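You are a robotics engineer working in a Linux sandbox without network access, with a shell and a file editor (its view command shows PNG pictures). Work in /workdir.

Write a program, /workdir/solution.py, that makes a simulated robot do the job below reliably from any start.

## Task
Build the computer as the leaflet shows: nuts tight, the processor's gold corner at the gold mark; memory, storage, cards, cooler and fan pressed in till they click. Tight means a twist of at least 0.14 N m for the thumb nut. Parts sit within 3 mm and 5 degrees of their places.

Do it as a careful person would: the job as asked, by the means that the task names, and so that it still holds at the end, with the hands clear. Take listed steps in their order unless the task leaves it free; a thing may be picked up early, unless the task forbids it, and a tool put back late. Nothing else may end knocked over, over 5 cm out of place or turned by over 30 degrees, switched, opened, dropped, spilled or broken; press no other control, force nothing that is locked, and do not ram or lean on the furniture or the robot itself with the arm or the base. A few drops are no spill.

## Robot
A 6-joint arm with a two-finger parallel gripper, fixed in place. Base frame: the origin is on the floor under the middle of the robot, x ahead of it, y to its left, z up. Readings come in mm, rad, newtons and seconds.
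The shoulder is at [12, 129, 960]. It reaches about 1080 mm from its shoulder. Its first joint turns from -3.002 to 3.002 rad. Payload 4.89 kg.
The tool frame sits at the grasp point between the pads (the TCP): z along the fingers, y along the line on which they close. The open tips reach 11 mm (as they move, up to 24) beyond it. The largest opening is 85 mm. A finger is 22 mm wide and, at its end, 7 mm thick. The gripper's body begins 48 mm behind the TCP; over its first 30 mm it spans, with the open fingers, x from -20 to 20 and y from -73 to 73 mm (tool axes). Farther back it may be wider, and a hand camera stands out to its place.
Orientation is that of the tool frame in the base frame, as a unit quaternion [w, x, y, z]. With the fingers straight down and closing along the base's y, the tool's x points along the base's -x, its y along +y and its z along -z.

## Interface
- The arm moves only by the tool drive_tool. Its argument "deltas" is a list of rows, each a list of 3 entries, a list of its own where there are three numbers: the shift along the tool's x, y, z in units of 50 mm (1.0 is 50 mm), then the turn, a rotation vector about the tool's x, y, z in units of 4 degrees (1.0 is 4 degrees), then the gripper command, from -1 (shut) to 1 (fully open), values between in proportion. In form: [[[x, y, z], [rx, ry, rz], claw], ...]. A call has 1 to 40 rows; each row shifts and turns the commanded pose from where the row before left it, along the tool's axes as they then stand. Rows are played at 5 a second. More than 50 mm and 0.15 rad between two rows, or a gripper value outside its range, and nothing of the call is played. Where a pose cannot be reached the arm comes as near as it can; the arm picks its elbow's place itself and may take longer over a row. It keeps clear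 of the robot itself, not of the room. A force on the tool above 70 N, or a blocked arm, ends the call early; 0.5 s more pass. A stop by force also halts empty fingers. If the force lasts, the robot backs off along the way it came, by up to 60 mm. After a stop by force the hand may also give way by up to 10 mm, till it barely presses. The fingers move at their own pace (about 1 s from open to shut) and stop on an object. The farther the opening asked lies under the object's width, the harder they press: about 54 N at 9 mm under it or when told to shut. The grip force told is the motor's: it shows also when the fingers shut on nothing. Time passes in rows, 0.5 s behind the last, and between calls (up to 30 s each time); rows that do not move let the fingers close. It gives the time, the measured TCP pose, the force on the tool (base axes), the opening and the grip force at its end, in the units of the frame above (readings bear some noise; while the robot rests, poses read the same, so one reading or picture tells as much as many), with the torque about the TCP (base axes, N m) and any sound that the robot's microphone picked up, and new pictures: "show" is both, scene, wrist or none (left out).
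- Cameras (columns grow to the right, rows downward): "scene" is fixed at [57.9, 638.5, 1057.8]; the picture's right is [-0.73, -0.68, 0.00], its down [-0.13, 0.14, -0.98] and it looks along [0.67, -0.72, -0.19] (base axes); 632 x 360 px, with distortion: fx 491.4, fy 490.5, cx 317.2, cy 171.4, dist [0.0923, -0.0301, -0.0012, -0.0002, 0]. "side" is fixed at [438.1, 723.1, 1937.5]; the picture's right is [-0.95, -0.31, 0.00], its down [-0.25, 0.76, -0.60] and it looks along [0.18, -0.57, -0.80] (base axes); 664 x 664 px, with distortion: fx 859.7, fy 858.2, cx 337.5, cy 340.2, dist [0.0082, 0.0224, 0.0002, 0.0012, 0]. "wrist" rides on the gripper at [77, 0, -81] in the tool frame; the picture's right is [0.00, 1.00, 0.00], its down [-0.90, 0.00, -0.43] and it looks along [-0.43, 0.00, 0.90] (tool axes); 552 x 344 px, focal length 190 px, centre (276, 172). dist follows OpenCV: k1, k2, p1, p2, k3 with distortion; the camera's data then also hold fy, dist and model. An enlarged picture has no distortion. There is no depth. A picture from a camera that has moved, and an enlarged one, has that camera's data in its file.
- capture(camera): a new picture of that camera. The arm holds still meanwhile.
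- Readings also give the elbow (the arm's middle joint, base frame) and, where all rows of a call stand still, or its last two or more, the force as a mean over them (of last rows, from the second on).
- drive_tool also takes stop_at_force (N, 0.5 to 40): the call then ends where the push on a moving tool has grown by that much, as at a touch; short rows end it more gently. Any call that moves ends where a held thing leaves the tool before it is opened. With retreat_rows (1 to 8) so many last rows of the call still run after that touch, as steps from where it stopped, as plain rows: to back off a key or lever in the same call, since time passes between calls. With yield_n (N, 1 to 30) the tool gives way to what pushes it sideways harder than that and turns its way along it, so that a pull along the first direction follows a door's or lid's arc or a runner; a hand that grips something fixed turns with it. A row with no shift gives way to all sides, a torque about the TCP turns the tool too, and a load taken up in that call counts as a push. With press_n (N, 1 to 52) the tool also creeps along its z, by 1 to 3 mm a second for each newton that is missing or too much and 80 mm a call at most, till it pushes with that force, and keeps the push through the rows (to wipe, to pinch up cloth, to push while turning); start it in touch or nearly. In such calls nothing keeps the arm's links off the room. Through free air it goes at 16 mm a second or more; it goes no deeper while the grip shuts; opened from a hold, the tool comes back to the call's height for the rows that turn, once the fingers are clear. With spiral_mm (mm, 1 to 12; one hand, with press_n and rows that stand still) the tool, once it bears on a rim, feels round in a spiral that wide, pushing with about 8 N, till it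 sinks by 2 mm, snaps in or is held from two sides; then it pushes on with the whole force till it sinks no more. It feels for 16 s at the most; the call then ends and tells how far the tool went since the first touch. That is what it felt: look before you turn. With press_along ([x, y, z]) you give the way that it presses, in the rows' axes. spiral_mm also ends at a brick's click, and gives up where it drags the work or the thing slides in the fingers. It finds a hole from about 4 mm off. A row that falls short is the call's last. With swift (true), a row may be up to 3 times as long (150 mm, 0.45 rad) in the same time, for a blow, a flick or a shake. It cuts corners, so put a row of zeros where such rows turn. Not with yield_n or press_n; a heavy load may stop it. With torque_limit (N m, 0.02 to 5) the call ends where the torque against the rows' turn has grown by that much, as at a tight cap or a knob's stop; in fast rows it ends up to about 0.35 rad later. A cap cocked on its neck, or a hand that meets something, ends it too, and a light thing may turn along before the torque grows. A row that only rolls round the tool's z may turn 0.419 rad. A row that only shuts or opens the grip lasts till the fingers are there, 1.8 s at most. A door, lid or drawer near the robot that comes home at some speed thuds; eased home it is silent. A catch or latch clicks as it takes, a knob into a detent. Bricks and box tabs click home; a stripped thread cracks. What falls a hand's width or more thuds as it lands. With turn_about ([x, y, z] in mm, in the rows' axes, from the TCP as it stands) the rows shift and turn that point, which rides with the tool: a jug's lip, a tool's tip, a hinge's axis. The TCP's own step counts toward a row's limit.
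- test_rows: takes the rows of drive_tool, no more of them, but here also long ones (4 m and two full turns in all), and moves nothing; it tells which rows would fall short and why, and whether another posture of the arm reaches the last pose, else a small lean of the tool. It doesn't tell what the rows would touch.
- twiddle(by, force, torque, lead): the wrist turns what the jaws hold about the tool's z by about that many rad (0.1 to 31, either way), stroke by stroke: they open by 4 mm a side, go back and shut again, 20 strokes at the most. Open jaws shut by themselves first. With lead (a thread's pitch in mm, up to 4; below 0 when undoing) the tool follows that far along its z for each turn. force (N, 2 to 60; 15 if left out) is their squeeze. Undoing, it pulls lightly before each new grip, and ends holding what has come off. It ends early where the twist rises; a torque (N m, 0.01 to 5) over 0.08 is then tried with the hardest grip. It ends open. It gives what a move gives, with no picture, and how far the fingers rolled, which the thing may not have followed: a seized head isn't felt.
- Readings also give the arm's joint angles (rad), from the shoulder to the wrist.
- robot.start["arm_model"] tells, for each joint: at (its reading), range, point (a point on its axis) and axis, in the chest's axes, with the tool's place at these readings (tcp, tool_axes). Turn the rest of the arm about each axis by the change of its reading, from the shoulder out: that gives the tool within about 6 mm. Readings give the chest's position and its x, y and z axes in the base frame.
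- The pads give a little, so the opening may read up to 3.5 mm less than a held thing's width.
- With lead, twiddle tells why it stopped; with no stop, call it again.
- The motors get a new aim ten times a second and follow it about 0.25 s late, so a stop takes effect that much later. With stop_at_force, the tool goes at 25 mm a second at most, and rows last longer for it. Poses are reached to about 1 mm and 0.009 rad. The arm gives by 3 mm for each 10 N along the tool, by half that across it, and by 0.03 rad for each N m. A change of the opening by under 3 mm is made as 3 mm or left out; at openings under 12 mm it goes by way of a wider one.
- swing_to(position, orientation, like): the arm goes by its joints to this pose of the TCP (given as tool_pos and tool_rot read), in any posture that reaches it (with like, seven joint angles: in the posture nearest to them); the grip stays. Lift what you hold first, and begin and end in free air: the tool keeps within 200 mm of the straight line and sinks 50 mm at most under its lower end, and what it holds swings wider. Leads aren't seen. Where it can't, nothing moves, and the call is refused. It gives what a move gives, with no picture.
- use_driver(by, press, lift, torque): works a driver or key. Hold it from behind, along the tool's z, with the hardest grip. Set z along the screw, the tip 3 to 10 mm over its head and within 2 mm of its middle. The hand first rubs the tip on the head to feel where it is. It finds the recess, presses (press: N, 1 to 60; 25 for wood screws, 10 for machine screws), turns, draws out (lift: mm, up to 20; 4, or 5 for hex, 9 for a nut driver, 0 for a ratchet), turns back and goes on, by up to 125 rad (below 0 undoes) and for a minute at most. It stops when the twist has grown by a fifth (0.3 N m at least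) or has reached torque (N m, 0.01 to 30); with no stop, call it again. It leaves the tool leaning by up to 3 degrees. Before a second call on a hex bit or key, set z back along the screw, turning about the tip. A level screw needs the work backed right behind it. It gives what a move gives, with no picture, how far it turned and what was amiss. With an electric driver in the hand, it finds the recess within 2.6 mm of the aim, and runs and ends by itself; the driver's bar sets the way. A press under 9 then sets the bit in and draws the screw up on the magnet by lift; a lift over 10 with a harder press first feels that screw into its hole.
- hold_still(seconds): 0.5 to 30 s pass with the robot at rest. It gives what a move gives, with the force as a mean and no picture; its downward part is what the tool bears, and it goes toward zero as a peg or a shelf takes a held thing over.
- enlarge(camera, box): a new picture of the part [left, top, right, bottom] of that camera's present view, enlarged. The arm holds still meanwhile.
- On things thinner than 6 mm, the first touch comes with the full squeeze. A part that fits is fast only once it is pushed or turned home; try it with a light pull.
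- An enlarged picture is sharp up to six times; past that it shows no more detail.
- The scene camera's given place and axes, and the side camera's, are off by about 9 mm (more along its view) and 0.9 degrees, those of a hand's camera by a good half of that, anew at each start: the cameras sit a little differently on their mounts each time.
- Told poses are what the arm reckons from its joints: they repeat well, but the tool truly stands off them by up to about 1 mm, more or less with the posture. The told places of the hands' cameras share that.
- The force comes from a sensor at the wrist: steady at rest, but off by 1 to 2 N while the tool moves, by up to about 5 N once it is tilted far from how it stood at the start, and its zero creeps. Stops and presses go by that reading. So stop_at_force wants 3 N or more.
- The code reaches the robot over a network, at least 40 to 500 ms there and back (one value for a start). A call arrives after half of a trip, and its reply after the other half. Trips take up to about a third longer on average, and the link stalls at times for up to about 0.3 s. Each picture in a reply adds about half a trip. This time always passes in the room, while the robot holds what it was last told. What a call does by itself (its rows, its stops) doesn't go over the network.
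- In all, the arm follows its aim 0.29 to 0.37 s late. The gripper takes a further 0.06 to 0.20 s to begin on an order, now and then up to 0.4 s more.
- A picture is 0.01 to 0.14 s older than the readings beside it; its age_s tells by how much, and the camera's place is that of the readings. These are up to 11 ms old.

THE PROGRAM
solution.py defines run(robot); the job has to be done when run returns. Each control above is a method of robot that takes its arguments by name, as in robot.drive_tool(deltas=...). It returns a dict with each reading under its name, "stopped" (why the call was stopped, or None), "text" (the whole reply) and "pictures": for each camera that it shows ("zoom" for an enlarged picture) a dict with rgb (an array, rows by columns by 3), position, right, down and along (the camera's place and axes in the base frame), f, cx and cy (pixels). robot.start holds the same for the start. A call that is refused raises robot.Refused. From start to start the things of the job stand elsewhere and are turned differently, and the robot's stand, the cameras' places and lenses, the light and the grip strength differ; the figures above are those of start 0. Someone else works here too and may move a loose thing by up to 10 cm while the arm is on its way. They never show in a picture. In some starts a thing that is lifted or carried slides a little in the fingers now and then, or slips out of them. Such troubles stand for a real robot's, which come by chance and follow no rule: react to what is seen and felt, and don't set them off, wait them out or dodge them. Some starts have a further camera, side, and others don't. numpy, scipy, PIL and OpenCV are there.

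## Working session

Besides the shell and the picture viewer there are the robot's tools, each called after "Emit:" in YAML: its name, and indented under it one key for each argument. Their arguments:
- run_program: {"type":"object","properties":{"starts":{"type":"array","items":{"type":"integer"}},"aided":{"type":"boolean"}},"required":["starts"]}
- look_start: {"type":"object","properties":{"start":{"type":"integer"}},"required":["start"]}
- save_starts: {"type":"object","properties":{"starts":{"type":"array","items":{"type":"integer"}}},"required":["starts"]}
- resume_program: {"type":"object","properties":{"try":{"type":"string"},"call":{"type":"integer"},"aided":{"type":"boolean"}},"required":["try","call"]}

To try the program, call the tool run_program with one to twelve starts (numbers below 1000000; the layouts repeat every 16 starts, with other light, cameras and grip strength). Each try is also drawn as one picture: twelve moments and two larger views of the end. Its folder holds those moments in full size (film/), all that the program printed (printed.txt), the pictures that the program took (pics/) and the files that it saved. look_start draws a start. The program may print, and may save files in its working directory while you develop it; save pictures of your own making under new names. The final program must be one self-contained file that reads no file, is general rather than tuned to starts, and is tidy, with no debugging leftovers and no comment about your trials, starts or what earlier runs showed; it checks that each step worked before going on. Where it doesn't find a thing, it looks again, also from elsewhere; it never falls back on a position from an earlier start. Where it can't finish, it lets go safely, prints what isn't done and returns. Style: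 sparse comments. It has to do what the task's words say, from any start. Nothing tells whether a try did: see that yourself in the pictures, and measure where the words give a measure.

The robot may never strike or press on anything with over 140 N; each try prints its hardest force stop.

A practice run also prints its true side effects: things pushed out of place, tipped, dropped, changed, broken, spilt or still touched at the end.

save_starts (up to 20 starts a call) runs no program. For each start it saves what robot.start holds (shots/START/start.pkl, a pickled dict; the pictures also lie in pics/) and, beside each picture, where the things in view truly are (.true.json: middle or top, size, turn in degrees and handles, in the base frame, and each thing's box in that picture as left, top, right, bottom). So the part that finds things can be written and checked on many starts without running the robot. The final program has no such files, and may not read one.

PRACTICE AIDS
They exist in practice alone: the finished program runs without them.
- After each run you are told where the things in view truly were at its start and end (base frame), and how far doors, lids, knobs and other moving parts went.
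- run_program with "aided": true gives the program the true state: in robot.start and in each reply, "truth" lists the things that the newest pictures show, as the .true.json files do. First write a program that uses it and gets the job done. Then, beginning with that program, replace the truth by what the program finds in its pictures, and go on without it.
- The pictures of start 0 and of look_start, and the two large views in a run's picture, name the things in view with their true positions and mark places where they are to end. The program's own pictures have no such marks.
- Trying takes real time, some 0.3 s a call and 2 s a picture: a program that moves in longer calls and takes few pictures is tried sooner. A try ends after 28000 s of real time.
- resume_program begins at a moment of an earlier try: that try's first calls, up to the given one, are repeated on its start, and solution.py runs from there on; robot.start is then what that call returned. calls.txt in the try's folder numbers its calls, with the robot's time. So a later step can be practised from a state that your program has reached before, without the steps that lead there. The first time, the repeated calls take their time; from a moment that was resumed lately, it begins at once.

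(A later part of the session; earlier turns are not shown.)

```bash
cd /workdir; cat src/e_bench.py src/f_grips.py
```

```text
# ---------------------------------------------------------------- what stands where

DESK_GUESS = 740.0
ROOM = (Shape().solid(-1500, 540, -265, 600, -100, -TRAY_HEIGHT).solid(535, 640, -900, 600, -100, 1500)
        .solid(-900, -470, 5, 95, -TRAY_HEIGHT, 35))
LEAFLET_LEAN = turn(X, 62 * DEG)


class Bench:
    """The parts with their poses, as far as they are known, and the search for them in pictures."""

    def __init__(self):
        self.parts = make_parts()
        self.tray, self.rack, self.board = (self.parts[name] for name in ('tray', 'rack', 'mainboard'))
        self.tray.fixed = self.rack.fixed = True
        self.scenery = []

    @property
    def desk(self):
        return DESK_GUESS if self.tray.T is None else self.tray.T[2, 3] - TRAY_HEIGHT

    def loose(self):
        return [part for part in self.parts.values() if not part.fixed]

    def others(self, *without):
        return self.scenery + [(p.shape, p.T) for p in self.parts.values() if p.T is not None and p not in without]

    def obstacles(self, *without):
        room = [] if self.tray.T is None else [(ROOM, self.tray.T)]
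        floor = Shape().solid(-2000, 2000, -2000, 2000, 0, self.desk - (0 if not room else 60))
        return np.concatenate([shape.boxes(T) for shape, T in self.others(*without) + room + [(floor, np.eye(4))]])

    def on_desk(self, point):
        if self.tray.T is None:
            return np.hypot(*point[:2]) < 1300
        x, y, _ = apply(inv(self.tray.T), point)
        return -620 < x < 540 and -300 < y < 330

    def relief(self, points, part):
        """The level distance from each point to each solid of the other things, and the solids' tops."""
        boxes = np.concatenate([shape.boxes(T) for shape, T in self.others(part)])
        offset = np.einsum('pbk,bjk->pbj', (points[:, None] - boxes[:, 0]) * (1, 1, 0), boxes[:, 1:4])
        tops = boxes[:, 0, 2] + np.abs(boxes[:, 1:4, 2] * boxes[:, 4]).sum(1)
        return np.linalg.norm(np.maximum(np.abs(offset) - boxes[:, 4], 0), axis=2), tops

    def free_spots(self, part, avoid=None):
        """The three best places on the desk for the part, with their costs."""
        local = np.array([(x, y, -TRAY_HEIGHT) for x in range(-440, 500, 15) for y in range(-220, 120, 15)])
        grid = apply(self.tray.T, local)
        room = np.min([self.relief(grid, part)[0].min(1), local[:, 1] + 255, 510 - local[:, 0], local[:, 0] + 460], 0)
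        reach = np.linalg.norm((grid - SHOULDER)[:, :2], axis=1)
        cost = np.linalg.norm((grid - part.middle)[:, :2], axis=1) / 200 + np.maximum(0, np.abs(reach - 690) - 110) / 50
        cost += np.maximum(0, part.radius + 30 - room) / 12
        if avoid is not None:
            cost += np.maximum(0, part.radius + 160 - np.linalg.norm((grid - avoid)[:, :2], axis=1)) / 10
        spots = []
        for _ in range(3):
            best = cost.argmin()
            spots.append((cost[best], grid[best]))
            cost[np.linalg.norm(grid - grid[best], axis=1) < 90] = np.inf
        return [(extra - spots[0][0], spot) for extra, spot in spots]

    def ledges(self, part, rest):
        """Places near the corners of the power supply's top where a flat part can lie and stick out."""
        supply = self.parts['power supply']
        size = np.ptp(part.shape.corners(rest), axis=0)
        if supply.T is None or supply.T[2, 2] < 0.99 or size[2] > 20 or not part.fold or part.kind == 'storage module':
            return []
        inset = np.minimum(size[:2].min() / 4, supply.shape.high[0, :2])
        return [supply.T @ flat(*(supply.shape.high[0] - (*inset, 0)) * (x, y, 1), k * np.pi / 2) @ part.resting(rest)
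                for x in ((-1, 1) if inset[0] < 17 else (0,)) for y in (-1, 1) for k in range(4)]

    def stops(self, part, avoid=None, rests=None):
        """Poses in which the part can be put down, as (cost, number of its rest, pose), the cheapest first."""
        others = np.concatenate([shape.boxes(T) for shape, T in self.others(part)])
        spots, stops = self.free_spots(part, avoid), []
        for k, rest in enumerate(rests or part.rests):
            for cost, spot in spots:
                poses = [flat(*spot, yaw_of(self.tray.T) + yaw) @ part.resting(rest) for yaw in part.yaws(rest, 12)]
                stops += [(cost + min(k, 1), k, T) for T in poses if clearance(part.shape.boxes(T), others, 8) >= 8]
            stops += [(2, -1 - k, T) for T in self.ledges(part, rest)]
        return sorted(stops, key=lambda stop: stop[0])

    def guesses(self, part, views, level):
        """Rough poses and search frames, one for each sign and each unexplained patch of the part's colour."""
        grounds = self.tray, self.rack, self.board, self.parts['pad']
        standing, all_others = self.others(part, *grounds), self.others(part)
        for rest, anchor, span in part.signs:
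            height = apply(rest, anchor)[2] - part.shape.corners(rest)[:, 2].min()
            tried = []
            for view in views:
                for middle in view.blobs(part.cue, level + height, *part.bounds):
                    if not self.on_desk(middle) or any(np.linalg.norm(middle - other) < span for other in tried):
                        continue
                    behind = view.on_level(view.project(middle[None]), level)
                    if not view.blocked(middle[None], all_others)[0] and not view.blocked(behind, standing)[0]:
                        tried.append(middle)
                        yield shift(*middle), shift(*anchor) @ inv(rest), span

    def find(self, part, views, shape=None):
        """The best fit of the part as it is laid out, anywhere in these views, or None."""
        shape, others = shape or part.shape, self.others(part)
        sectors = 8 // part.fold if part.fold else 1
        rough = []
        for place, frame, span in self.guesses(part, views, self.desk):
            spans, grain = (span, span, 0, 0, 0, np.pi / 8 if part.fold else 0), np.clip(span / 4, 1.5, 5)
            fits = [Fit(shape, place @ turn(Z, k * np.pi / 4) @ inv(frame), views, PLANAR, others, frame)
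                    for k in range(sectors)]
            rough += [(fit.search(spans, grain), grain) for fit in fits]
        best, least = None, 0.45
        for fit, grain in sorted(rough, key=lambda pair: -pair[0].score)[:8]:
            fit.search((grain, grain, 0, 0, 0, 0.08 if part.fold else 0), 1.5).refine((2, 1, 0.5))
            quality = fit.quality()
            say('    cand', part.name, fit.T[:3, 3].round(), round(fit.score, 2), round(fit.support, 2), round(fit.colour_match(), 2), fit.seen, round(quality, 2))  # dev
            if quality > least:
                best, least = fit, quality
        return best

    def find_leaflet(self, views):
        self.scenery = []
        start = self.tray.T @ shift(60, 195, -TRAY_HEIGHT) @ LEAFLET_LEAN
        fit = Fit(leaflet_shape(), start, views, (50, 50, 1e-3, 0.05, 1e-6, 1), self.others(), inv(LEAFLET_LEAN))
        fit.search((140, 65, 0, 0, 0, 0.2), 7).refine((4, 2, 1))
        say('leaflet', as_six(inv(self.tray.T) @ fit.T @ inv(LEAFLET_LEAN)), fit.support, fit.colour_match())  # dev
        self.scenery = [(fit.shape, fit.T if fit.support > 0.5 else start @ fit.frame @ shift(y=-50) @ LEAFLET_LEAN)]

    def find_rack(self, views):
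        stocked = rack_shape()
        for name, place in RACK_PLACES.items():
            stocked.include(self.parts[name].shape, place)
        fit = self.find(self.rack, views, shape=stocked)
        if fit is not None:
            self.rack.T = fit.T
            for name, place in RACK_PLACES.items():
                self.parts[name].T, self.parts[name].racked = fit.T @ shift(*place), True
        return fit

    def settle(self, part, T, views):
        """Gives the part the fitted pose. The fan's blades tell where its top is up to a half turn, of which the one
        is taken that is nearer to how it lay before."""
        if part.kind == 'fan':
            before = next((B[:3, :3] for B in (part.T, part.last) if B is not None), np.zeros((3, 3)))
            quarters = [T @ turn(X, k * np.pi / 2) for k in range(4)]
            scores = [Fit(blades_shape(), Q, views, others=self.others(part)).search(np.zeros(6), 1).score
                      for Q in quarters]
            T = quarters[np.argmax(np.add(scores, (0.07, 0, 0.07, 0)))]
            say('blades', np.round(scores, 2))  # dev
            T = max(T, T @ turn(Y, np.pi), key=lambda Q: 4 * Q[:3, 2] @ before[:, 2] + Q[2, 2] - Q[2, 0])
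            T = max((T @ S for S in part.alike), key=lambda Q: Q[:3, 0] @ before[:, 0])
        part.T = T

    def find_loose(self, views):
        """Looks for all that lies on the desk and has no known place."""
        pad = self.parts['pad']
        for part in self.loose():
            if part.T is None:
                fit = self.find_on_pad(views) if part.name == 'processor' and pad.T is not None else None
                if part.name in RACK_PLACES:
                    fit = self.find_in_rack(part, views)
                    part.racked = fit is not None
                fit = fit or self.find(part, views)
                if fit is not None:
                    self.settle(part, fit.T, views)
                say('found', part.name, None if fit is None else (as_six(fit.T), round(fit.quality(), 2)))  # dev

    def find_in_rack(self, part, views):
        if self.rack.T is None:
            return None
        T = self.rack.T @ shift(*RACK_PLACES[part.name])
        fit = Fit(part.shape, T, views, (30, 2, 1, 0.03, 1e-6, 0.02), self.others(part))
        fit.search((30, 2, 0, 0, 0, 0), 1).refine()
        return fit if fit.quality() > 0.45 else None

    def find_on_pad(self, views):
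        processor, pad = self.parts['processor'], self.parts['pad']
        fits = [Fit(processor.shape, pad.T @ flat(0, 0, PAD_HEIGHT, k * np.pi / 2), views, PLANAR, self.others(processor))
                .search((8, 8, 0, 0, 0, 0.3), 1.5).refine() for k in range(4)]
        best = max(fits, key=Fit.quality)
        return best if best.quality() > 0.45 else None

    def levels(self, point, part):
        """The heights on which a fallen part may rest around the point."""
        ring = part.radius * 0.6 * np.exp(2j * np.pi * np.arange(12) / 12)
        apart, tops = self.relief(point + np.c_[np.r_[0, ring.real], np.r_[0, ring.imag], np.zeros(13)], part)
        low, high = np.percentile(np.where(apart < 1, tops, self.desk).max(1), (20, 80))
        return [low] if high < low + 4 else [low, min(high, low + 15)]

    def seeds(self, part, views, near, radius):
        """Points around which to search for a fallen part, and how far: patches of its colour if it is small,
        else tiles all over the area."""
        if not part.fold:
            level, seeds = self.desk + 12, []
            small = [(p.shape, p.T) for p in self.parts.values() if not p.fold and p.T is not None]
            for view in views:
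                for middle in view.blobs(part.cue, level, *part.bounds):
                    if self.on_desk(middle) and not view.blocked(middle[None], small)[0]:
                        if all(np.linalg.norm(middle - other) > 10 for other, _ in seeds):
                            seeds.append((middle, 14))
            return seeds
        if near is None:
            return []
        steps = np.arange(-(radius // 40) * 40, radius + 1, 40)
        tiles = [np.r_[near[:2] + (x, y), self.desk] for x in steps for y in steps if np.hypot(x, y) <= radius]
        return [(tile, 20) for tile in tiles if self.on_desk(tile)]

    def locate(self, part, views, seeds, poses):
        """The best fit of a fallen part, lying or leaning in any way near a seed, or near one of the poses; or None."""
        others, rough = self.others(part), []
        grain = np.clip(part.radius / 12, 2, 5)
        for seed, span in seeds:
            for level in self.levels(seed, part):
                for rest in part.rests:
                    lying, yaws = part.resting(rest), part.yaws(rest, 8)
                    spans = (span, span, 0, 0, 0, np.pi / 8 if len(yaws) > 1 else 0)
                    rough += [Fit(part.shape, flat(*seed[:2], level, yaw) @ lying, views, FREE, others, inv(lying))
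                              .search(spans, grain) for yaw in yaws]
        rough = sorted(rough, key=lambda fit: -fit.score)[:10]
        rough += [Fit(part.shape, T, views, FREE, others, shift(*part.shape.middle) @ inv(pose(rotation=T[:3, :3])))
                  for T in poses]
        fits = []
        for fit in rough:
            fit.start = fit.T
            fit.search((grain, grain, 2 * grain, 0.25, 0.25, 0), grain).search((2, 2, 2, 0.05, 0.05, 0.05), 2)
            fits.append(fit.refine((2, 1, 0.5)))
            say('    cand', part.name, apply(fit.T, part.shape.middle).round(), fit.T[2, :3], round(fit.score, 2), round(fit.support, 2), round(fit.colour_match(), 2), fit.seen, round(fit.quality(), 2))  # dev
        best = max(fits, key=Fit.quality, default=None)
        return best if best is not None and best.quality() > 0.45 else None


# ---------------------------------------------------------------- where to take hold

PAD_DEPTH, TIP_ROOM = 10.0, 0.7
TILTS = (0, 8, -8, 15, -15, 22, -22, 30, -30)
STEEP = TILTS + (38, -38, 45, -45, 52, -52, 60, -60, 68, -68)
STOP_COST, GOOD_ENOUGH = 5.0, 8.0
PAD_SPOTS = [(side * np.interp(back, (0, 1.7, 5), (6, 9.3, 11)), 0, PAD_DEPTH - back)
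             for back in np.arange(0.3, 36, 1.5) for side in (-1, 0, 1)]


class Grip:
    """The tool's pose in a part's frame, with the fingers' ends around a point. A grip that feels is taken with the
    fingertips resting on what lies under the part; only one that seats may put the part in its place."""

    def __init__(self, point, rotation, width, gape, cost, feels=False, seats=True):
        self.point, self.width, self.gape, self.cost, self.feels, self.seats = point, width, gape, cost, feels, seats
        self.pads, self.opening = shift(z=tip_reach(width) - PAD_DEPTH), min(FULL_OPEN, width + gape)
        self.T = shift(*point) @ rotation @ inv(self.pads)
        self.label = (np.round(point).astype(int).tolist(), rotation[:3, 2].round(1).tolist(), 'xyz'[np.abs(rotation[:3, 1]).argmax()])  # dev

    def between_pads(self, hold):
        """The part's pose in the tool's frame, with no other change from this grip than flat pads allow."""
        change = as_six(inv(self.pads) @ hold @ self.T @ self.pads) * (1, 0, 1, 0, 1, 0)
        return self.pads @ nudge(change) @ inv(self.T @ self.pads)

    def girth(self, shape, tool):
        """From where to where along the closing line the shape lies between the pads, with the tool at that pose."""
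        near, far = shape.crossings(apply(tool @ self.pads, PAD_SPOTS), tool[:3, 1])
        inside = (near < far) & (np.abs(near + far) < self.opening + 10)
        return near[inside].min(initial=0), far[inside].max(initial=0)


def grips(points, width, gape, yaws=(0,), tilts=TILTS, cost=0.0, feels=False):
    """Grips from above at these points, of which the first is the best."""
    return [Grip(point, hand(yaw * DEG, tilt * DEG), width, gape,
                 cost + abs(tilt) / 15 + np.linalg.norm(np.subtract(point, points[0])) / 12, feels)
            for point in points for yaw in yaws for tilt in tilts]


def pinches(bounds, axis, gape=8.0, cost=3.0, seats=True):
    """Grips across a box, from all round the closing axis, that keep the fingertips short of its far faces."""
    low, high = np.reshape(bounds, (3, 2)).T
    middle, half, found = (low + high) / 2, (high - low) / 2, []
    for angle in np.radians(np.arange(0, 360, 15)):
        way = (np.cos(angle) * np.roll(axis, 1) + np.sin(angle) * np.roll(axis, 2)).round(6)
        ahead, aside = np.abs(way), np.sqrt(1 - way ** 2)
        tips = np.max([(PAD_DEPTH - back) * ahead + side * aside for back, side in ((0, 6), (1.7, 9.3), (5, 11))], 0)
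        point = middle - np.sign(way) * np.maximum(tips + TIP_ROOM - half, 0)
        point -= way * max(0, (half / np.maximum(ahead, 1e-6)).min() - 22)
        feels = bool(np.any((half < tips + 1) & (ahead > 0.2)))
        for y in (axis, -axis):
            rotation = pose(rotation=np.stack([cross(y, way), y, way], 1))
            found.append(Grip(point, rotation, 2 * half @ axis, gape, cost, feels, seats))
    return found


GRIPS = {
    'spacer': grips([(0, 0, 13)], 12.8, 12) + pinches((-6.4, 6.4, -6.4, 6.4, 0, 14), Y),
    'nut': [grip for tilt in TILTS for grip in grips([(0, 0, 13 + abs(tilt) / 14)], 20.8, 7, tilts=[tilt])]
    + pinches((-10.4, 10.4, -10.4, 10.4, 2, 14.8), Y, seats=False),
    'mainboard': grips([(-97.2, y, 20) for y in (4, -12, 20)], 23.8, 9, (90, -90)),
    'processor': grips([(0, 0, PAD_DEPTH + 1.2 + TIP_ROOM)], 36.4, 4.4, (0, 180), TILTS[:3], feels=True)
    + pinches((-18.6, 18.6, -22.5, 22.5, 0, 4.2), X, 6, 4, False)
    + pinches((-18.6, 18.6, -22.5, 22.5, 0, 4.2), Y, 6, 4, False)
    + [Grip((0, 21.5 * end, 2.1), turn(Z, (1 - end) * np.pi / 2) @ turn(X, np.pi / 2) @ turn(Z, roll), 4.2, 10, 4,
            seats=False) for end in (-1, 1) for roll in (0, np.pi)],
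    'storage module': grips([(x, 0, z) for z in (14, 17) for x in (0, 14, -14, 26, -26, 34, -34)], 21.8, 8,
                            tilts=STEEP[:13])
    + grips([(0, 0, 14)], 79.8, 6, (90,), cost=4)
    + [grip for axis in (X, Y, Z) for grip in pinches((-39.9, 39.9, -10.9, 10.9, 0, 14), axis, 6, 4, False)],
    'memory stick': grips([(x, 0, 30) for x in (0, 15, -15, 30, -30, 42, -42)], 6.2, 9, (0,), STEEP)
    + [grip for x in (0, 30, -30) for grip in pinches((x - 36, x + 36, -3.1, 3.1, 0, 36), Z, 8, 3 + abs(x) / 20, False)],
    'graphics card': grips([(x, -7.3, z) for z in (59, 52) for x in (5, -10, 20, -25, 35, -33)], 16.3, 10, (0, 180), STEEP)
    + pinches((-40, 40, -15.5, 0.8, 0, 68), Z, seats=False) + pinches((43, 81, -15.5, 0.8, 8, 68), Z, 8, 5, False),
    'network card': grips([(x, -1.5, z) for z in (50, 44, 55) for x in (0, -9, 6)], 4.6, 9, (0, 180), STEEP)
    + pinches((-20, 15, -3.8, -0.8, 25, 53), Z, 6, 3, False) + pinches((-20, 15, -3.8, -0.8, 25, 53), X, 6, 3, False)
    + pinches((-20, 15, -3.8, 0.8, 0, 58), Z, 6, 4, False),
    'drive': grips([(x, 0, z) for z in (58, 66) for x in (0, 15, -15, 30, -30)], 7, 10, (0,), STEEP)
    + pinches((-49.8, 49.8, -3.5, 3.5, 0, 69.7), Z, seats=False),
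    'power supply': grips([(0, y, 66) for y in (0, 12, -12)], 39.4, 12, (90,), STEEP)
    + pinches((-19.7, 19.7, -74.8, 74.8, 0, 81.7), Z, 4, 4, False)
    + pinches((-19.7, 19.7, -74.8, 74.8, 0, 81.7), X, seats=False),
    'cooler': grips([(0, y, 90) for y in (0, 12, -12, 24, -24)], 40, 12, (90, -90), STEEP)
    + pinches((-20, 20, -41.4, 41.4, 60, 105), X, 8, 4, False) + pinches((-20, 20, -41.4, 41.4, 66, 105), Y, 3, 5, False),
    'fan': grips([(x, 0, 22) for x in (0, 2, -2)], 79.5, 6, (0,), STEEP)
    + pinches((-12.5, 12.5, -39.7, 39.7, -39.7, 39.7), Y, 6, 4, False)
    + pinches((-12.5, 12.5, -39.7, 39.7, -39.7, 39.7), X, 8, 4, False)}
FINGER_PRESSES = {kind: grips([(0, 0, top + PAD_DEPTH)], 0, 0, (90, -90, 45, -45, 135, -135), STEEP[:13])
                  for kind, top in {'storage module': 14, 'memory stick': 36, 'cooler': 105, 'fan': 39.7,
                                    'network card': 58, 'graphics card': 68}.items()}


def strain(tool, shut, width, rise, obstacles, least_spare=4):
    """How awkward the pose is for the hand, shut or at that width: near the end of its reach, or near other things."""
    spare, roll, back = np.inf, 0.0, tool @ shift(z=-40)
    if tool[2, 2] > 0.1:
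        return np.inf
    for T in (raised(tool, rise), tool, back):
        found = posture(T)
        if found is None or found[1] < least_spare or abs(found[0][5]) > 2.85:
            return np.inf
        spare, roll = min(spare, found[1]), max(roll, abs(found[0][5]))
    if clearance(np.r_[robot_boxes(tool, width), hand_boxes(tool, shut)], obstacles, 1) < 0.1:
        return np.inf
    room = clearance(robot_boxes(raised(tool, 5), width), obstacles, 6)
    if room < 1 or clearance(robot_boxes(back, width), obstacles, 3) < 2:
        return np.inf
    return 0.7 * (6 - room) + 0.1 * max(0, 15 - spare) + 0.2 * roll + 2 * (1 + tool[2, 2])


class Stance:
    """A grip on a part at one of its like poses. Where the arm can't reach a true grip, the jaws may lean; the part
    lines up with them as it is lifted. In the rack they then take a short bite, which wedges it less in its slot."""

    def __init__(self, grip, T, lean=0.0, part=None):
        self.grip, self.T, self.lean, self.cost = grip, T, lean, np.inf
        self.offset, self.width, self.short = grip.T, grip.width, 0.0
        if lean:
            axis = unit(cross(grip.T[:3, 1], T[2, :3]))
            self.offset = shift(*grip.point) @ turn(axis, lean) @ shift(*np.negative(grip.point)) @ grip.T
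            if part.racked and abs(lean) > 5 * DEG:
                bite = (np.ptp(grip.girth(part.shape, self.offset)) - grip.width / np.cos(lean)) / abs(np.tan(lean))
                back = max(0, bite - LEANING_BITES[part.kind])
                self.offset, self.short = self.offset @ shift(z=-back), back + 0.7 * grip.width * abs(np.sin(lean))
            near, far = grip.girth(part.shape, self.offset)
            self.offset, self.width = self.offset @ shift(y=(near + far) / 2), far - near
        self.opening = min(FULL_OPEN, self.width + grip.gape)

    def tool(self):
        return self.T @ self.offset


class Place:
    """A pose that a part has or may be given, and the best stance there for each grip. Onward is the cost of the way
    from there to the goal."""

    def __init__(self, part, T, obstacles, rise=20.0, choices=None, onward=0.0):
        self.part, self.T, self.obstacles, self.rise, self.onward = part, T, obstacles, rise, onward
        self.choices, self.stances = choices, {}

    def leans(self, T, grip):
        """Angles by which the jaws may lean, with their costs."""
        if self.T is not self.part.T or grip.feels or not grip.seats or abs((T @ grip.T)[2, 1]) > 0.7:
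            return [(0, 0)]
        most, rate = (31, 0.8) if self.part.racked else (21, 1.0)
        return [(0, 0)] + [(side * a * DEG, 1 + rate * a) for a in range(2, most, 2) for side in (1, -1)]

    def stance(self, grip):
        if grip not in self.stances:
            best, ground = Stance(grip, self.T), self.part.shape.corners(self.T)[:, 2].min()
            for S in self.part.alike if self.choices is None or grip in self.choices else ():
                for lean, extra in self.leans(self.T @ S, grip):
                    if extra < best.cost:
                        stance = Stance(grip, self.T @ S, lean, self.part)
                        width = stance.opening if self.choices is None else min(stance.opening, grip.width + 5)
                        tool = raised(stance.tool(), 1.5 * (grip.feels and self.choices is None))
                        if tool[2, 3] > ground - 5:
                            spare = 13 if lean and self.part.racked else 4
                            stance.cost = extra + strain(tool, stance.width, width, self.rise, self.obstacles, spare)
                        best = min(best, stance, key=lambda stance: stance.cost)
            self.stances[grip] = best
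        return self.stances[grip]


@functools.cache
def usable(part):
    """The grips in which only the pads meet the part, and where they should; the best first."""
    own = part.shape.boxes(UPRIGHT)
    return [grip for grip in sorted(GRIPS[part.kind], key=lambda grip: grip.cost)
            if clearance(hand_boxes(grip.T, grip.opening), own, 1) > 0.5
            and np.ptp(grip.girth(part.shape, grip.T)) < grip.width + 0.5]


def best_leg(start, end, least=np.inf, known=None):
    """The cost of the way from one place by the other to the goal, if under least, and the stances at both.
    The place whose stances are known best is asked first."""
    found = least, None, None
    for grip in usable(start.part):
        cost = grip.cost + 2 * start.part.misses[grip] + end.onward
        for place in (start, end) if known is start else (end, start):
            cost += place.stance(grip).cost if cost < found[0] else 0
        if cost < found[0]:
            found = cost, start.stance(grip), end.stance(grip)
    return found


def plan(part, goal, obstacles, stops):
    """The cost and both stances of the next leg of a part's way, which may lead by up to three stops."""
    here, targets, places = Place(part, part.T, obstacles, RACK_SLOTS[part.name][4] + 3 if part.racked else 20), [goal], None
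    best = best_leg(here, goal) + (True,)
    for _ in range(3):
        if best[0] < GOOD_ENOUGH or (places and best[1] is not None):
            break
        places = places or [(STOP_COST + cost, rest, Place(part, T, obstacles)) for cost, rest, T in stops()]
        reached = {}
        for extra, rest, place in places:
            if extra < best[0] and place not in targets:
                place.onward = extra + min(best_leg(place, target, best[0] - extra)[0] for target in targets)
                if place.onward < best[0]:
                    reached.setdefault(rest, []).append(place)
                    best = min(best, best_leg(here, place, best[0], here) + (False,), key=lambda leg: leg[0])
        targets = [place for alike in reached.values() for place in sorted(alike, key=lambda p: p.onward)[:2]]
        if not targets:
            break
    say('PLAN', part.name, best[1] and (best[1].grip.label, round(best[1].lean / DEG), round(best[1].short, 1)), round(best[0], 1), best[3])  # dev
    return best
```

```bash
cd /workdir; cat src/c_parts.py; cat ctx.py; cat dev.py
```

```text
# ---------------------------------------------------------------- the parts

STUDS = [(-99, -94), (99, -94), (99, 94), (-99, 94)]
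TRAY_HEIGHT, STUD_TOP, SPACER_HEIGHT, BOARD_TOP, PAD_HEIGHT = 10.0, 27.5, 14.0, 1.6, 12.0
BAY, DRIVE_SLOT = (152.5, 0), (207.6, 0)
SOCKET, STORAGE_FRAME, LONG_SLOT, SHORT_SLOT = (-20, 35), (-25, -31.2), (-29.8, -56.3), (-39.9, -97.3)
MEMORY_SLOTS = [(50.3, 25.8), (75.3, 25.8)]
RACK_SLOTS = {'memory stick 1': (0, -68, 64, 0.9, 7), 'memory stick 2': (0, -28, 64, 0.9, 7),
              'network card': (-65, 18, 20, 1, 16), 'graphics card': (-15, 73, 42, 1, 7),
              'drive': (40, 18, 50, 3.7, 15)}
LEANING_BITES = {'memory stick': 10, 'network card': 22, 'graphics card': 9, 'drive': 14}
RACK_PLACES = {name: (x, y, 0) for name, (x, y, *_) in RACK_SLOTS.items()}


def tray_shape():
    s = Shape(3).rect(-117.5, 226.6, -113, 113, 0).solid(-117.5, 226.6, -113, 113, -TRAY_HEIGHT, 0)
    for x, y in STUDS:
        s.rod(x, y, 1, STUD_TOP - 2, 2.4).solid(x - 2, x + 2, y - 2, y + 2, 0, STUD_TOP)
    s.paint(PALE, (-80, 0, 80), (-90, 0, 90), 0).paint(DARK, (202.3, 213), (-40, -15, 15, 40), 18)
    return s.walls(*BAY, 20.7, 75.6, 2.9, 0, 16).walls(*DRIVE_SLOT, 4.1, 50.6, 2.5, 0, 18)


def rack_shape():
    s = Shape(3).rect(-95, 95, -85, 85, 0).solid(-95, 95, -85, 85, -3, 0).box(-60, 61, 58, 64.3, 0, 10, foot=False)
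    for x, y, length, opening, height in RACK_SLOTS.values():
        for side in (-1, 1):
            s.box(x - length, x + length, *sorted((y + side * opening, y + side * (opening + 6))), 0, height, foot=False)
    return s.paint(BLUE, (-85, -40, 0, 40, 85), (-80, -48, -5, 40), 0)


def leaflet_shape():
    s = Shape(6).rect(-210, 210, 0, 310, 0).solid(-215, 215, -2, 325, -6, 0)
    return s.paint(PALE, (-206, 206), (20, 60, 120), 0).paint(PALE, np.linspace(-200, 200, 7), 4, 0)


def board_shape():
    s = Shape().rect(-110, 110, -105, 105, BOARD_TOP).solid(-110, 110, -105, 105, 0, BOARD_TOP)
    for x, y in STUDS:
        s.circle((x, y, BOARD_TOP), 3.1)
    s.box(-109.1, -85.3, -44.7, 54.3, BOARD_TOP, 30.7).box(94.3, 105.4, -30, 30, BOARD_TOP, 15.1)
    s.box(36.3, 66, -92.3, -82.3, BOARD_TOP, 9)
    x, y = SOCKET
    s.box(x - 22.6, x + 22.6, y - 26.9, y + 26.9, BOARD_TOP, 4.2).rect(x - 17.1, x + 17.1, y - 20.6, y + 20.6, 4.7)
    s.rect(x - 5, x + 5, y - 6.1, y + 6.1, 4.7)
    for side in (-1, 1):
        s.box(*sorted((x + 19.3 * side, x + 22 * side)), y - 25.7, y + 25.7, 4.2, 6.6, foot=False)
        for end in (y - 25.7, y + 23):
            s.box(*sorted((x + 11.3 * side, x + 19.3 * side)), end, end + 2.7, 4.2, 6.6, foot=False)
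        post = x + 34 * side
        s.drum(post, y, BOARD_TOP, 15, 4.9).rod(post, y, 15, 24, 2.5).solid(post - 2, post + 2, y - 2, y + 2, 15, 26)
    for k in range(8):
        s.circle((-74, 72 - 11 * k, 9.1), 2.9).solid(-76.3, -71.7, 69.7 - 11 * k, 74.3 - 11 * k, BOARD_TOP, 9.1)
    s.walls(*STORAGE_FRAME, 40.5, 11.5, 2, BOARD_TOP, 4)
    s.walls(*LONG_SLOT, 42.5, 1.3, 2.5, BOARD_TOP, 7.8).walls(*SHORT_SLOT, 10.4, 1.2, 2.4, BOARD_TOP, 7.8)
    for slot in MEMORY_SLOTS:
        s.walls(*slot, 1.1, 64.3, 2.5, BOARD_TOP, 8.1)
    s.paint(GOLD, (x - 11, x + 11), (y - 14, y + 14), 4.7).paint(PALE, 100, (-20, 0, 20), 15.1)
    return s.paint(GREEN, (-70, 30, 90), (-75, -48, 100), BOARD_TOP)


def ring_shape(radius, foot, top, colour):
    s = Shape(1).drum(0, 0, foot, top, radius).circle((0, 0, top), 2.9).solid(-4, 4, -4, 4, 0, top)
    face, side = 0.35 * (radius + 2.9), 0.71 * radius
    return s.paint(colour, (-face, face), (-face, face), top).paint(colour, (-side, side), (-side, side), (7, 11))


def processor_shape():
    s = Shape(1).box(-18.6, 18.6, -22.5, 22.5, 0, 1.2).box(-15.5, 15.5, -18.2, 18.2, 1.2, 4.2)
    return s.paint(GREEN, (-12, 0, 12), (-20.6, 20.6), 1.2).paint(GOLD, (-13.5, -12), (-16, -14.5), 4.2)


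def pad_shape():
    return Shape(1.5).box(-28, 28, -30.2, 30.2, 0, 1.8).paint(BLUE, (-25, 25), (-27, 0, 27), 1.8)


def storage_shape():
    s = Shape(2.5).box(-39.9, 39.9, -10.9, 10.9, 0, 6).paint(COPPER, (-35, -12, 12, 35), (-6, -2, 2, 6), 14)
    for y in range(-10, 11, 4):
        s.box(-39.9, 39.9, y - 1, y + 1, 6, 14, foot=False)
    return s


def memory_shape():
    s = Shape(1.5).box(-66.3, 66.3, -2.8, 2.8, 7, 35.5).box(-50, 50, -3.1, 3.1, 29.5, 36)
    s.paint(PALE, (-40, -20, 20, 40), 0, 36).paint(NAVY, (-58, 58), 0, 35.5).paint(PALE, (-40, 0, 40), (-3.1, 3.1), 33)
    s.paint(NAVY, (-60, -30, 0, 30, 60), (-2.8, 2.8), (12, 24))
    return s.box(-64, 64, -0.7, 0.7, 0, 7)


def cooler_shape():
    s = Shape().box(-20, 20, -22, 22, 0, 5.8).box(-42, 42, -9, 9, 5.8, 8.7).box(-20, 20, -41.4, 41.4, 31.3, 105)
    s.box(20, 48.9, -43, 43, 26.8, 29.8).solid(-11, 11, -20, 20, 8.7, 31.3)
    for side in (-1, 1):
        s.circle((34 * side, 0, 5.8), 3.1).circle((34 * side, 0, 8.7), 3.1)
        s.box(20, 48.9, *sorted((40.5 * side, 43 * side)), 29.8, 64.3, foot=False)
        s.box(46.2, 48.9, *sorted((34.7 * side, 40.5 * side)), 29.8, 64.3, foot=False)
        s.circle((9, 28.5 * side, 105), 3).circle((-9, 28.5 * side, 105), 3)
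    s.paint(COPPER, (-12, 0, 12), (-22, 22), 3).paint(COPPER, (-12, 12), (-14, 14), 0)
    s.paint(COPPER, (-9, 9), (-28.5, 28.5), 105)
    return s.paint(DARK, (27, 42), (-43, 43), (36, 58)).paint(DARK, 35, (-25, 0, 25), (26.8, 29.8))


def fan_shape():
    s = Shape().box(-12.5, 12.5, -39.7, 39.7, -39.7, 39.7)
    s.paint(BROWN, (-12.5, 12.5), (-14, 0, 14), (-14, 0, 14)).paint(PALE, (-12.5, 12.5), (-35, 35), (-35, 35))
    s.paint(PALE, 0, (-25, 25), (-39.7, 39.7)).paint(PALE, 0, (-39.7, 39.7), (-25, 25))
    return s.circle((-12.5, 0, 0), 37.7, Y, Z).circle((12.5, 0, 0), 37.7, Y, Z)


def blades_shape():
    """The fan's leading edges, which show where its top is."""
    s = Shape().solid(-9, 9, -39, 39, -39, 39)
    for k in range(9):
        for face in (UPRIGHT, turn(Y, np.pi)):
            s.line(*apply(face @ turn(X, (10 + 40 * k) * DEG), [(-11, -14, 6.5), (-11, -35, 6.5)]))
    return s


def graphics_shape():
    s = Shape(1.5).box(-50, 85, -0.8, 0.8, 8, 68).box(-44.5, 81.5, -15.5, -0.8, 10, 68).rect(-40, 78, -15.4, -3, 68.2)
    s.paint(COPPER, (-30, 0, 30, 70), -9, 68.2).paint(DARK, (-40, 18, 77), -15.5, (16, 58))
    return s.box(-52, -50, -17.2, 1.5, 8, 77).box(-42, 42, -0.8, 0.8, 0, 8)


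def network_shape():
    s = Shape(1).box(-35, 25, -0.8, 0.8, 8, 58).box(-20, 15, -3.8, -0.8, 25, 53)
    s.paint(RED, (-28, 20), (-0.8, 0.8), (20, 35, 50))
    return s.box(-37, -35, -5.8, 1.8, 8, 70).box(-10, 10, -0.8, 0.8, 0, 8)


def drive_shape():
    s = Shape(1.5).box(-49.8, 49.8, -3.5, 3.5, 0, 69.7)
    for y in (-3.5, 3.5):
        s.loop([(-35.3, y, 24.7), (35.3, y, 24.7), (35.3, y, 61.5), (-35.3, y, 61.5)])
    return s.paint(GOLD, (-25, 0, 25), (-3.5, 3.5), 57).paint(DARK, (-43, 43), (-3.5, 3.5), (30, 60))


def supply_shape():
    s = Shape().box(-19.7, 19.7, -74.8, 74.8, 0, 81.7).paint(DARK, (-12, 12), (-65, -22, 22, 65), 81.7)
    return s.paint(DARK, (-19.7, 19.7), (-65, 65), (15, 70)).paint(DARK, 0, (-74.8, 74.8), (15, 70))


UPRIGHT = np.eye(4)
OVER = turn(X, np.pi)
SIDES = [turn(X, side * 90 * DEG) for side in (-1, 1)]
END = turn(Y, 90 * DEG)
COOLER_SIDES = [turn(Y, -0.045) @ side for side in SIDES]


class Part:
    """A thing on the bench. Rests are the turns in which it can lie. Each sign is a way it may be laid out: its turn,
    the point whose colour (cue) gives it away, and how far that point may be from the patch of colour, whose area
    lies within bounds. Fold is its symmetry about its own vertical, 0 if it is round. Last is its pose when it went
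    missing, and misses counts how often each grip has failed on it."""

    def __init__(self, name, shape, fold, rests, cue=None, bounds=None, signs=()):
        self.name, self.shape, self.fold, self.rests = name, shape, fold, rests
        self.cue, self.bounds, self.signs = cue, bounds, signs
        self.kind = name.rstrip(' 1234')
        self.T, self.last, self.fixed, self.racked = None, None, False, False
        self.misses = collections.Counter()
        self.alike = [turn(Z, a) for a in np.linspace(0, 2 * np.pi, fold or 18, endpoint=False)]
        if self.kind == 'spacer':
            self.alike += [shift(z=SPACER_HEIGHT) @ OVER @ S for S in self.alike]

    @property
    def middle(self):
        return apply(self.T, self.shape.middle)

    @property
    def radius(self):
        return np.linalg.norm(self.shape.corners(UPRIGHT) - self.shape.middle, axis=1).max()

    def yaws(self, rest, count):
        """Evenly spaced turns about the vertical, without those that leave it lying as before."""
        if not self.fold and abs(rest[2, 2]) > 0.99:
            return [0.0]
        twice = any(gap(pose(rotation=(rest @ S)[:3, :3]), turn(Z, np.pi) @ rest)[1] < 0.01 for S in self.alike)
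        return np.arange(count // (1 + twice)) * 2 * np.pi / count

    def forget(self):
        self.T, self.last, self.racked = None, self.last if self.T is None else self.T, False

    def resting(self, rest):
        """The pose in which it lies that way on the origin."""
        x, y, _ = apply(rest, self.shape.middle)
        return shift(-x, -y, -self.shape.corners(rest)[:, 2].min()) @ rest


def make_parts():
    parts = [
        Part('tray', tray_shape(), 1, [], BLACK, (1100, 6000), [(UPRIGHT, (*DRIVE_SLOT, 10), 12)]),
        Part('rack', rack_shape(), 1, [], BLUE, (15000, 60000), [(UPRIGHT, (0, 0, 0), 40)]),
        Part('mainboard', board_shape(), 1, [UPRIGHT], GOLD, (700, 3000), [(UPRIGHT, (*SOCKET, 4.7), 6)]),
        Part('pad', pad_shape(), 2, [], BLUE, (300, 8000), [(UPRIGHT, (0, 0, 2), 14)]),
        Part('processor', processor_shape(), 1, [UPRIGHT, OVER], GOLD, (15, 150), [(UPRIGHT, (-12.5, -15, 4.2), 5)]),
        Part('storage module', storage_shape(), 2, [UPRIGHT, SIDES[0], OVER], COPPER, (900, 5000),
             [(UPRIGHT, (0, 0, 9), 14)]),
        Part('fan', fan_shape(), 2, [END, UPRIGHT, SIDES[0], OVER], BROWN, (400, 8000),
             [(END, (-10, 0, 0), 16), (UPRIGHT, (0, 0, 0), 24)]),
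        Part('power supply', supply_shape(), 2, [UPRIGHT, END, SIDES[0]], BLACK, (3000, 45000),
             [(UPRIGHT, (0, 0, 50), 50)]),
        Part('memory stick 1', memory_shape(), 2, SIDES[:1]),
        Part('memory stick 2', memory_shape(), 2, SIDES[:1]),
        Part('network card', network_shape(), 1, SIDES),
        Part('graphics card', graphics_shape(), 1, SIDES),
        Part('drive', drive_shape(), 2, SIDES[:1])]
    for k in range(1, 5):
        parts += [Part(f'nut {k}', ring_shape(10.4, 5.6, 14.8, RED), 0, [UPRIGHT, END, OVER], RED, (120, 1100),
                       [(UPRIGHT, (0, 0, 9), 8)]),
                  Part(f'spacer {k}', ring_shape(6.4, 0, SPACER_HEIGHT, GOLD), 0, [UPRIGHT, END], GOLD, (40, 600),
                       [(UPRIGHT, (0, 0, 8), 6)])]
    parts.append(Part('cooler', cooler_shape(), 1, [UPRIGHT, *COOLER_SIDES, END, turn(Y, -77 * DEG), OVER], COPPER,
                      (15, 4000), [(side, (0, 0, 10), 22) for side in COOLER_SIDES]
                      + [(UPRIGHT, (9, 28.5, 105), 6), (UPRIGHT, (0, 0, 8), 22)]))
    return {part.name: part for part in parts}


class Seat:
    """Where a part belongs on its base. It meets its guides at depth above that, and is in them below inside.
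    One with a tab goes into a narrow slot along its x. One that has to pass close by its base is held aside till
    then."""

    def __init__(self, name, base, T, depth, inside, clicks=False, tab=False, aside=0.0):
        self.name, self.base, self.T, self.depth, self.inside = name, base, T, depth, inside
        self.clicks, self.tab, self.aside = clicks, tab, aside


def make_seats():
    """In the order of the leaflet."""
    across, board_level = 90 * DEG, SPACER_HEIGHT + BOARD_TOP
    seats = [Seat(f'spacer {k}', 'tray', shift(*stud), STUD_TOP, 3) for k, stud in enumerate(STUDS, 1)]
    seats.append(Seat('mainboard', 'tray', shift(z=SPACER_HEIGHT), STUD_TOP - SPACER_HEIGHT, 3))
    seats += [Seat(f'nut {k}', 'tray', shift(*stud, board_level), STUD_TOP - board_level, 8.5)
              for k, stud in enumerate(STUDS, 1)]
    seats.append(Seat('storage module', 'mainboard', shift(*STORAGE_FRAME, BOARD_TOP), 2.4, 2, clicks=True))
    seats.append(Seat('processor', 'mainboard', shift(*SOCKET, 4.6), 2.0, 1.2))
    seats += [Seat(f'memory stick {k}', 'mainboard', flat(*slot, BOARD_TOP, across), 6.5, 1.5, clicks=True, tab=True)
              for k, slot in enumerate(MEMORY_SLOTS, 1)]
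    return seats + [
        Seat('cooler', 'mainboard', shift(*SOCKET, 8.8), 13.4, 7, clicks=True),
        Seat('fan', 'cooler', shift(33, 0, 69.5), 35.5, 16, clicks=True, aside=6),
        Seat('network card', 'mainboard', shift(*SHORT_SLOT, BOARD_TOP), 6.3, 1.5, clicks=True, tab=True),
        Seat('graphics card', 'mainboard', shift(*LONG_SLOT, BOARD_TOP), 6.3, 3, clicks=True, tab=True),
        Seat('drive', 'tray', flat(*DRIVE_SLOT, 0, across), 18.0, 3, tab=True),
        Seat('power supply', 'tray', shift(*BAY), 16.0, 3)]


import sys,re,glob
# ctx.py RUN START regex before after [max] [width]
a=sys.argv; L=open(glob.glob('runs/%s_start%s'%(a[1],a[2]))[0]+'/log.txt').read().split('\n')
L=[l for l in L if not(l.startswith('    cand') or l.startswith('  view') or 'checkpoint' in l or l.startswith('route'))]
n=0; W=int(a[7]) if len(a)>7 else 190
for i,l in enumerate(L):
    if re.search(a[3],l):
        for x in L[max(0,i-int(a[4])):i+int(a[5])+1]:
            x=re.sub(' +',' ',x).replace('np.float64','').replace('array','').replace('[ ','[').replace('stop_at_force','saf').replace("'press_n': ",'P').replace("'spiral_mm': ",'S').replace('the tool went since the first touch','went')
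            x=re.sub(r'(\.\d\d)\d+',r'\1',x); x=re.sub(r' M \[[^]]*\]','',x); print(x[:W])
        print('--'); n+=1
        if n>=(int(a[6]) if len(a)>6 else 1): break
import pickle, glob, sys, os, time, json
from PIL import Image, ImageDraw
from util import sheet
def log(*a): pass
def say(*a): pass
def checkpoint(*a): pass
LENSES={}
for f in sorted(glob.glob('/workdir/src/[a-y]_*.py')): exec(compile(open(f).read(),f,'exec'))
np.set_printoptions(precision=2,suppress=True,linewidth=160)
def draw(view,items,k=1,others=(),crop=None):
    im=cv2.resize(view.rgb,None,fx=k,fy=k,interpolation=cv2.INTER_CUBIC); allp=[]
    for i,(s,T) in enumerate(items):
        pts,_=view.outline(s,T,list(others)+[it for j,it in enumerate(items) if j!=i])
        uv=(view.project(apply(T,pts))+0.5)*k-0.5; allp.append(uv)
        for u in uv: cv2.circle(im,tuple(np.round(u*16).astype(int)),12,[(255,0,255),(0,255,255),(255,255,0)][i%3],-1,cv2.LINE_AA,4)
    if crop is not None and len(np.vstack(allp)):
        a=np.vstack(allp); lo=np.maximum(a.min(0)-crop,0).astype(int); hi=(a.max(0)+crop).astype(int); im=im[lo[1]:hi[1],lo[0]:hi[0]]
    return im
def rectify(view,T,x0,x1,y0,y1,s,step=10):
    xs=x0+(np.arange(int((x1-x0)*s))+.5)/s; ys=y1-(np.arange(int((y1-y0)*s))+.5)/s
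    Xg,Yg=np.meshgrid(xs,ys); uv=view.project(apply(T,np.stack([Xg,Yg,0*Xg],-1))).astype(np.float32)
    im=Image.fromarray(cv2.remap(view.rgb,uv,None,cv2.INTER_CUBIC)); d=ImageDraw.Draw(im)
    for x in range(int(np.ceil(x0/step))*step,int(x1)+1,step):
        d.text(((x-x0)*s-6,2),str(x),fill='red')
        for y in range(int(np.ceil(y0/step))*step,int(y1)+1,step): d.rectangle([(x-x0)*s-1,(y1-y)*s-1,(x-x0)*s,(y1-y)*s],fill='red')
    for y in range(int(np.ceil(y0/step))*step,int(y1)+1,step): d.text((2,(y1-y)*s-5),str(y),fill='red')
    return np.array(im)
def tri(obs):
    A=np.zeros((3,3));b=np.zeros(3)
    for v,uv in obs:
        c=v.camera; d=unit(c[:3,:3]@np.r_[(np.array(uv)-v.centre)/v.f,1]); M=np.eye(3)-np.outer(d,d); A+=M; b+=M@c[:3,3]
    return np.linalg.solve(A,b)
def fitdims(build,P,fits,fixed=(),widths=(1.5,1,.6,.4,.25,.2),prior=3.0):
    """build(P)->Shape; fits: list of Fit (each own pose). Optimises dims and poses."""
    P=dict(P); P0=dict(P); keys=[k for k in P if k not in fixed]
    for w in widths:
      for it in range(2):
        s=build(P); D=[]
        for k in keys:
            for e in (1e-4,-1e-4):
                s2=build({**P,k:P[k]+e})
                if len(s2.points)==len(s.points): break
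            D.append(((s2.points-s.points)/e,(s2.bulge-s.bulge)/e))
        n=len(keys); N=n+6*len(fits); H=np.zeros((N,N)); g=np.zeros(N)
        for j,f in enumerate(fits):
            f.shape=s
            for v in f.views:
                eye=apply(inv(f.T),v.camera[:3,3]); side=np.cross(s.tangents,unit(s.points-eye)); side/=np.maximum(np.linalg.norm(side,axis=1),1e-6)[:,None]
                allp=s.points+s.bulge[:,None]*side
                pts,tan=v.outline(s,f.T,f.others)
                if not len(pts): continue
                from scipy.spatial import cKDTree
                idx=cKDTree(np.c_[allp,s.tangents]).query(np.c_[pts,tan])[1]
                uv,nr,sc,off,st=v.edges_near(f.T,pts,tan,3*w+.5)
                miss=off*sc[:,None]; wt=st/(st+6)*np.exp(-.5*(miss/np.maximum(w,.7*sc)[:,None])**2); b=wt.argmax(1); r=np.arange(len(pts)); miss=miss[r,b]; wt=wt[r,b]/.25
                tc=inv(v.camera)@f.T; loc=apply(tc,pts); own=np.c_[nr,-(nr*loc[:,:2]).sum(1)/loc[:,2]]@tc[:3,:3]
                J=np.zeros((len(pts),N))
                for i,(dp,db) in enumerate(D): J[:,i]=((dp[idx]+db[idx,None]*side[idx])*own).sum(1)
                J[:,n+6*j:n+6*j+6]=np.c_[own,np.cross(pts,own)]
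                H+=J.T@(J*wt[:,None]); g+=J.T@(miss*wt)
            sl=slice(n+6*j,n+6*j+6); H[sl,sl]+=np.diag(f.slack**-2); g[sl]-=as_six(inv(f.start)@f.T)/f.slack**2
        H[:n,:n]+=np.eye(n)/prior**2; g[:n]-=np.array([P[k]-P0[k] for k in keys])/prior**2
        d=np.linalg.solve(H,g)
        for i,k in enumerate(keys): P[k]+=d[i]
        for j,f in enumerate(fits): f.T=f.T@nudge(d[n+6*j:n+6*j+6])
    sg=np.sqrt(np.diag(np.linalg.inv(H)))
    print(' '.join('%s=%.2f%s'%(k,P[k],'?' if sg[i]>.3 else '') for i,k in enumerate(keys)))
    for f in fits: f.shape=build(P)
    return P
def B(P,n): return [P[n+k] for k in('x0','x1','y0','y1')]
def mk(**kw):
    P={}
    for n,v in kw.items():
        if np.isscalar(v): P[n]=float(v)
        else:
            for k,x in zip(('x0','x1','y0','y1','z1','z0'),v): P[n+k]=float(x)
    return P
def last(): return sorted(glob.glob('/workdir/runs/*'))[-1]
def loadview(run,n,mount=None,white=None):
    d=pickle.load(open('%s/v%03d.pkl'%(run,n),'rb')); T=d['told']
    scr=robot_screens(d['tool'],d['width']) if d.get('far') else [(hand_shape(round(d['width'])),d['tool'])]
    v=View(dict(rgb=cv2.imdecode(d['png'],1),f=d['f'],cx=d['centre'][0]+.5,cy=d['centre'][1]+.5,position=T[:3,3],right=T[:3,0],down=T[:3,1],along=T[:3,2]),d['tool'],scr,d['mount'] if mount is None else mount,d.get('white',np.ones(3)) if white is None else white); v.n=n
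    return v
class Blank: pass
def loadworld(f):
    d=pickle.load(open(f,'rb')); run=os.path.dirname(f)
    b=Builder.__new__(Builder); b.bench=Bench(); b.arm=Arm.__new__(Arm); b.seats=make_seats(); b.held=b.grasp=b.hold=None
    for k,v in d['arm'].items(): setattr(b.arm,k,v)
    for n,v in d['parts'].items(): p=b.bench.parts[n]; p.T,p.fixed,p.last,p.racked=v
    if d['leaflet'] is not None: b.bench.scenery=[(leaflet_shape(),d['leaflet'])]
    b.scene_known,b.due,b.done=d['scene_known'],d['due'],[s for s in b.seats if s.name in d['done']]
    if d['held']: b.held,b.hold=b.bench.parts[d['held']],d['hold']; b.grasp=min(GRIPS[b.held.kind],key=lambda g:np.abs(g.T-d['grasp']['T']).sum())
    return b,[loadview(run,n,m) for n,m in d.get('views',[])],b.bench.parts.get(d.get('part'))
def truth(s):
    return json.load(open('/workdir/shots/%d/pics/000_side.true.json'%(s%16)))['things']
import re
def cp(s,word,k=0,batch='022'):
    run='runs/%s_start%d'%(batch,s)
    n=[int(l.split()[2]) for l in open(run+'/log.txt') if l.startswith('== checkpoint') and word in l][k]
    d=pickle.load(open(run+'/cp%03d.pkl'%n,'rb')); d['views']=[]; d['part']='tray'; pickle.dump(d,open('/tmp/cp.pkl','wb'))
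    return loadworld('/tmp/cp.pkl')[0]
```

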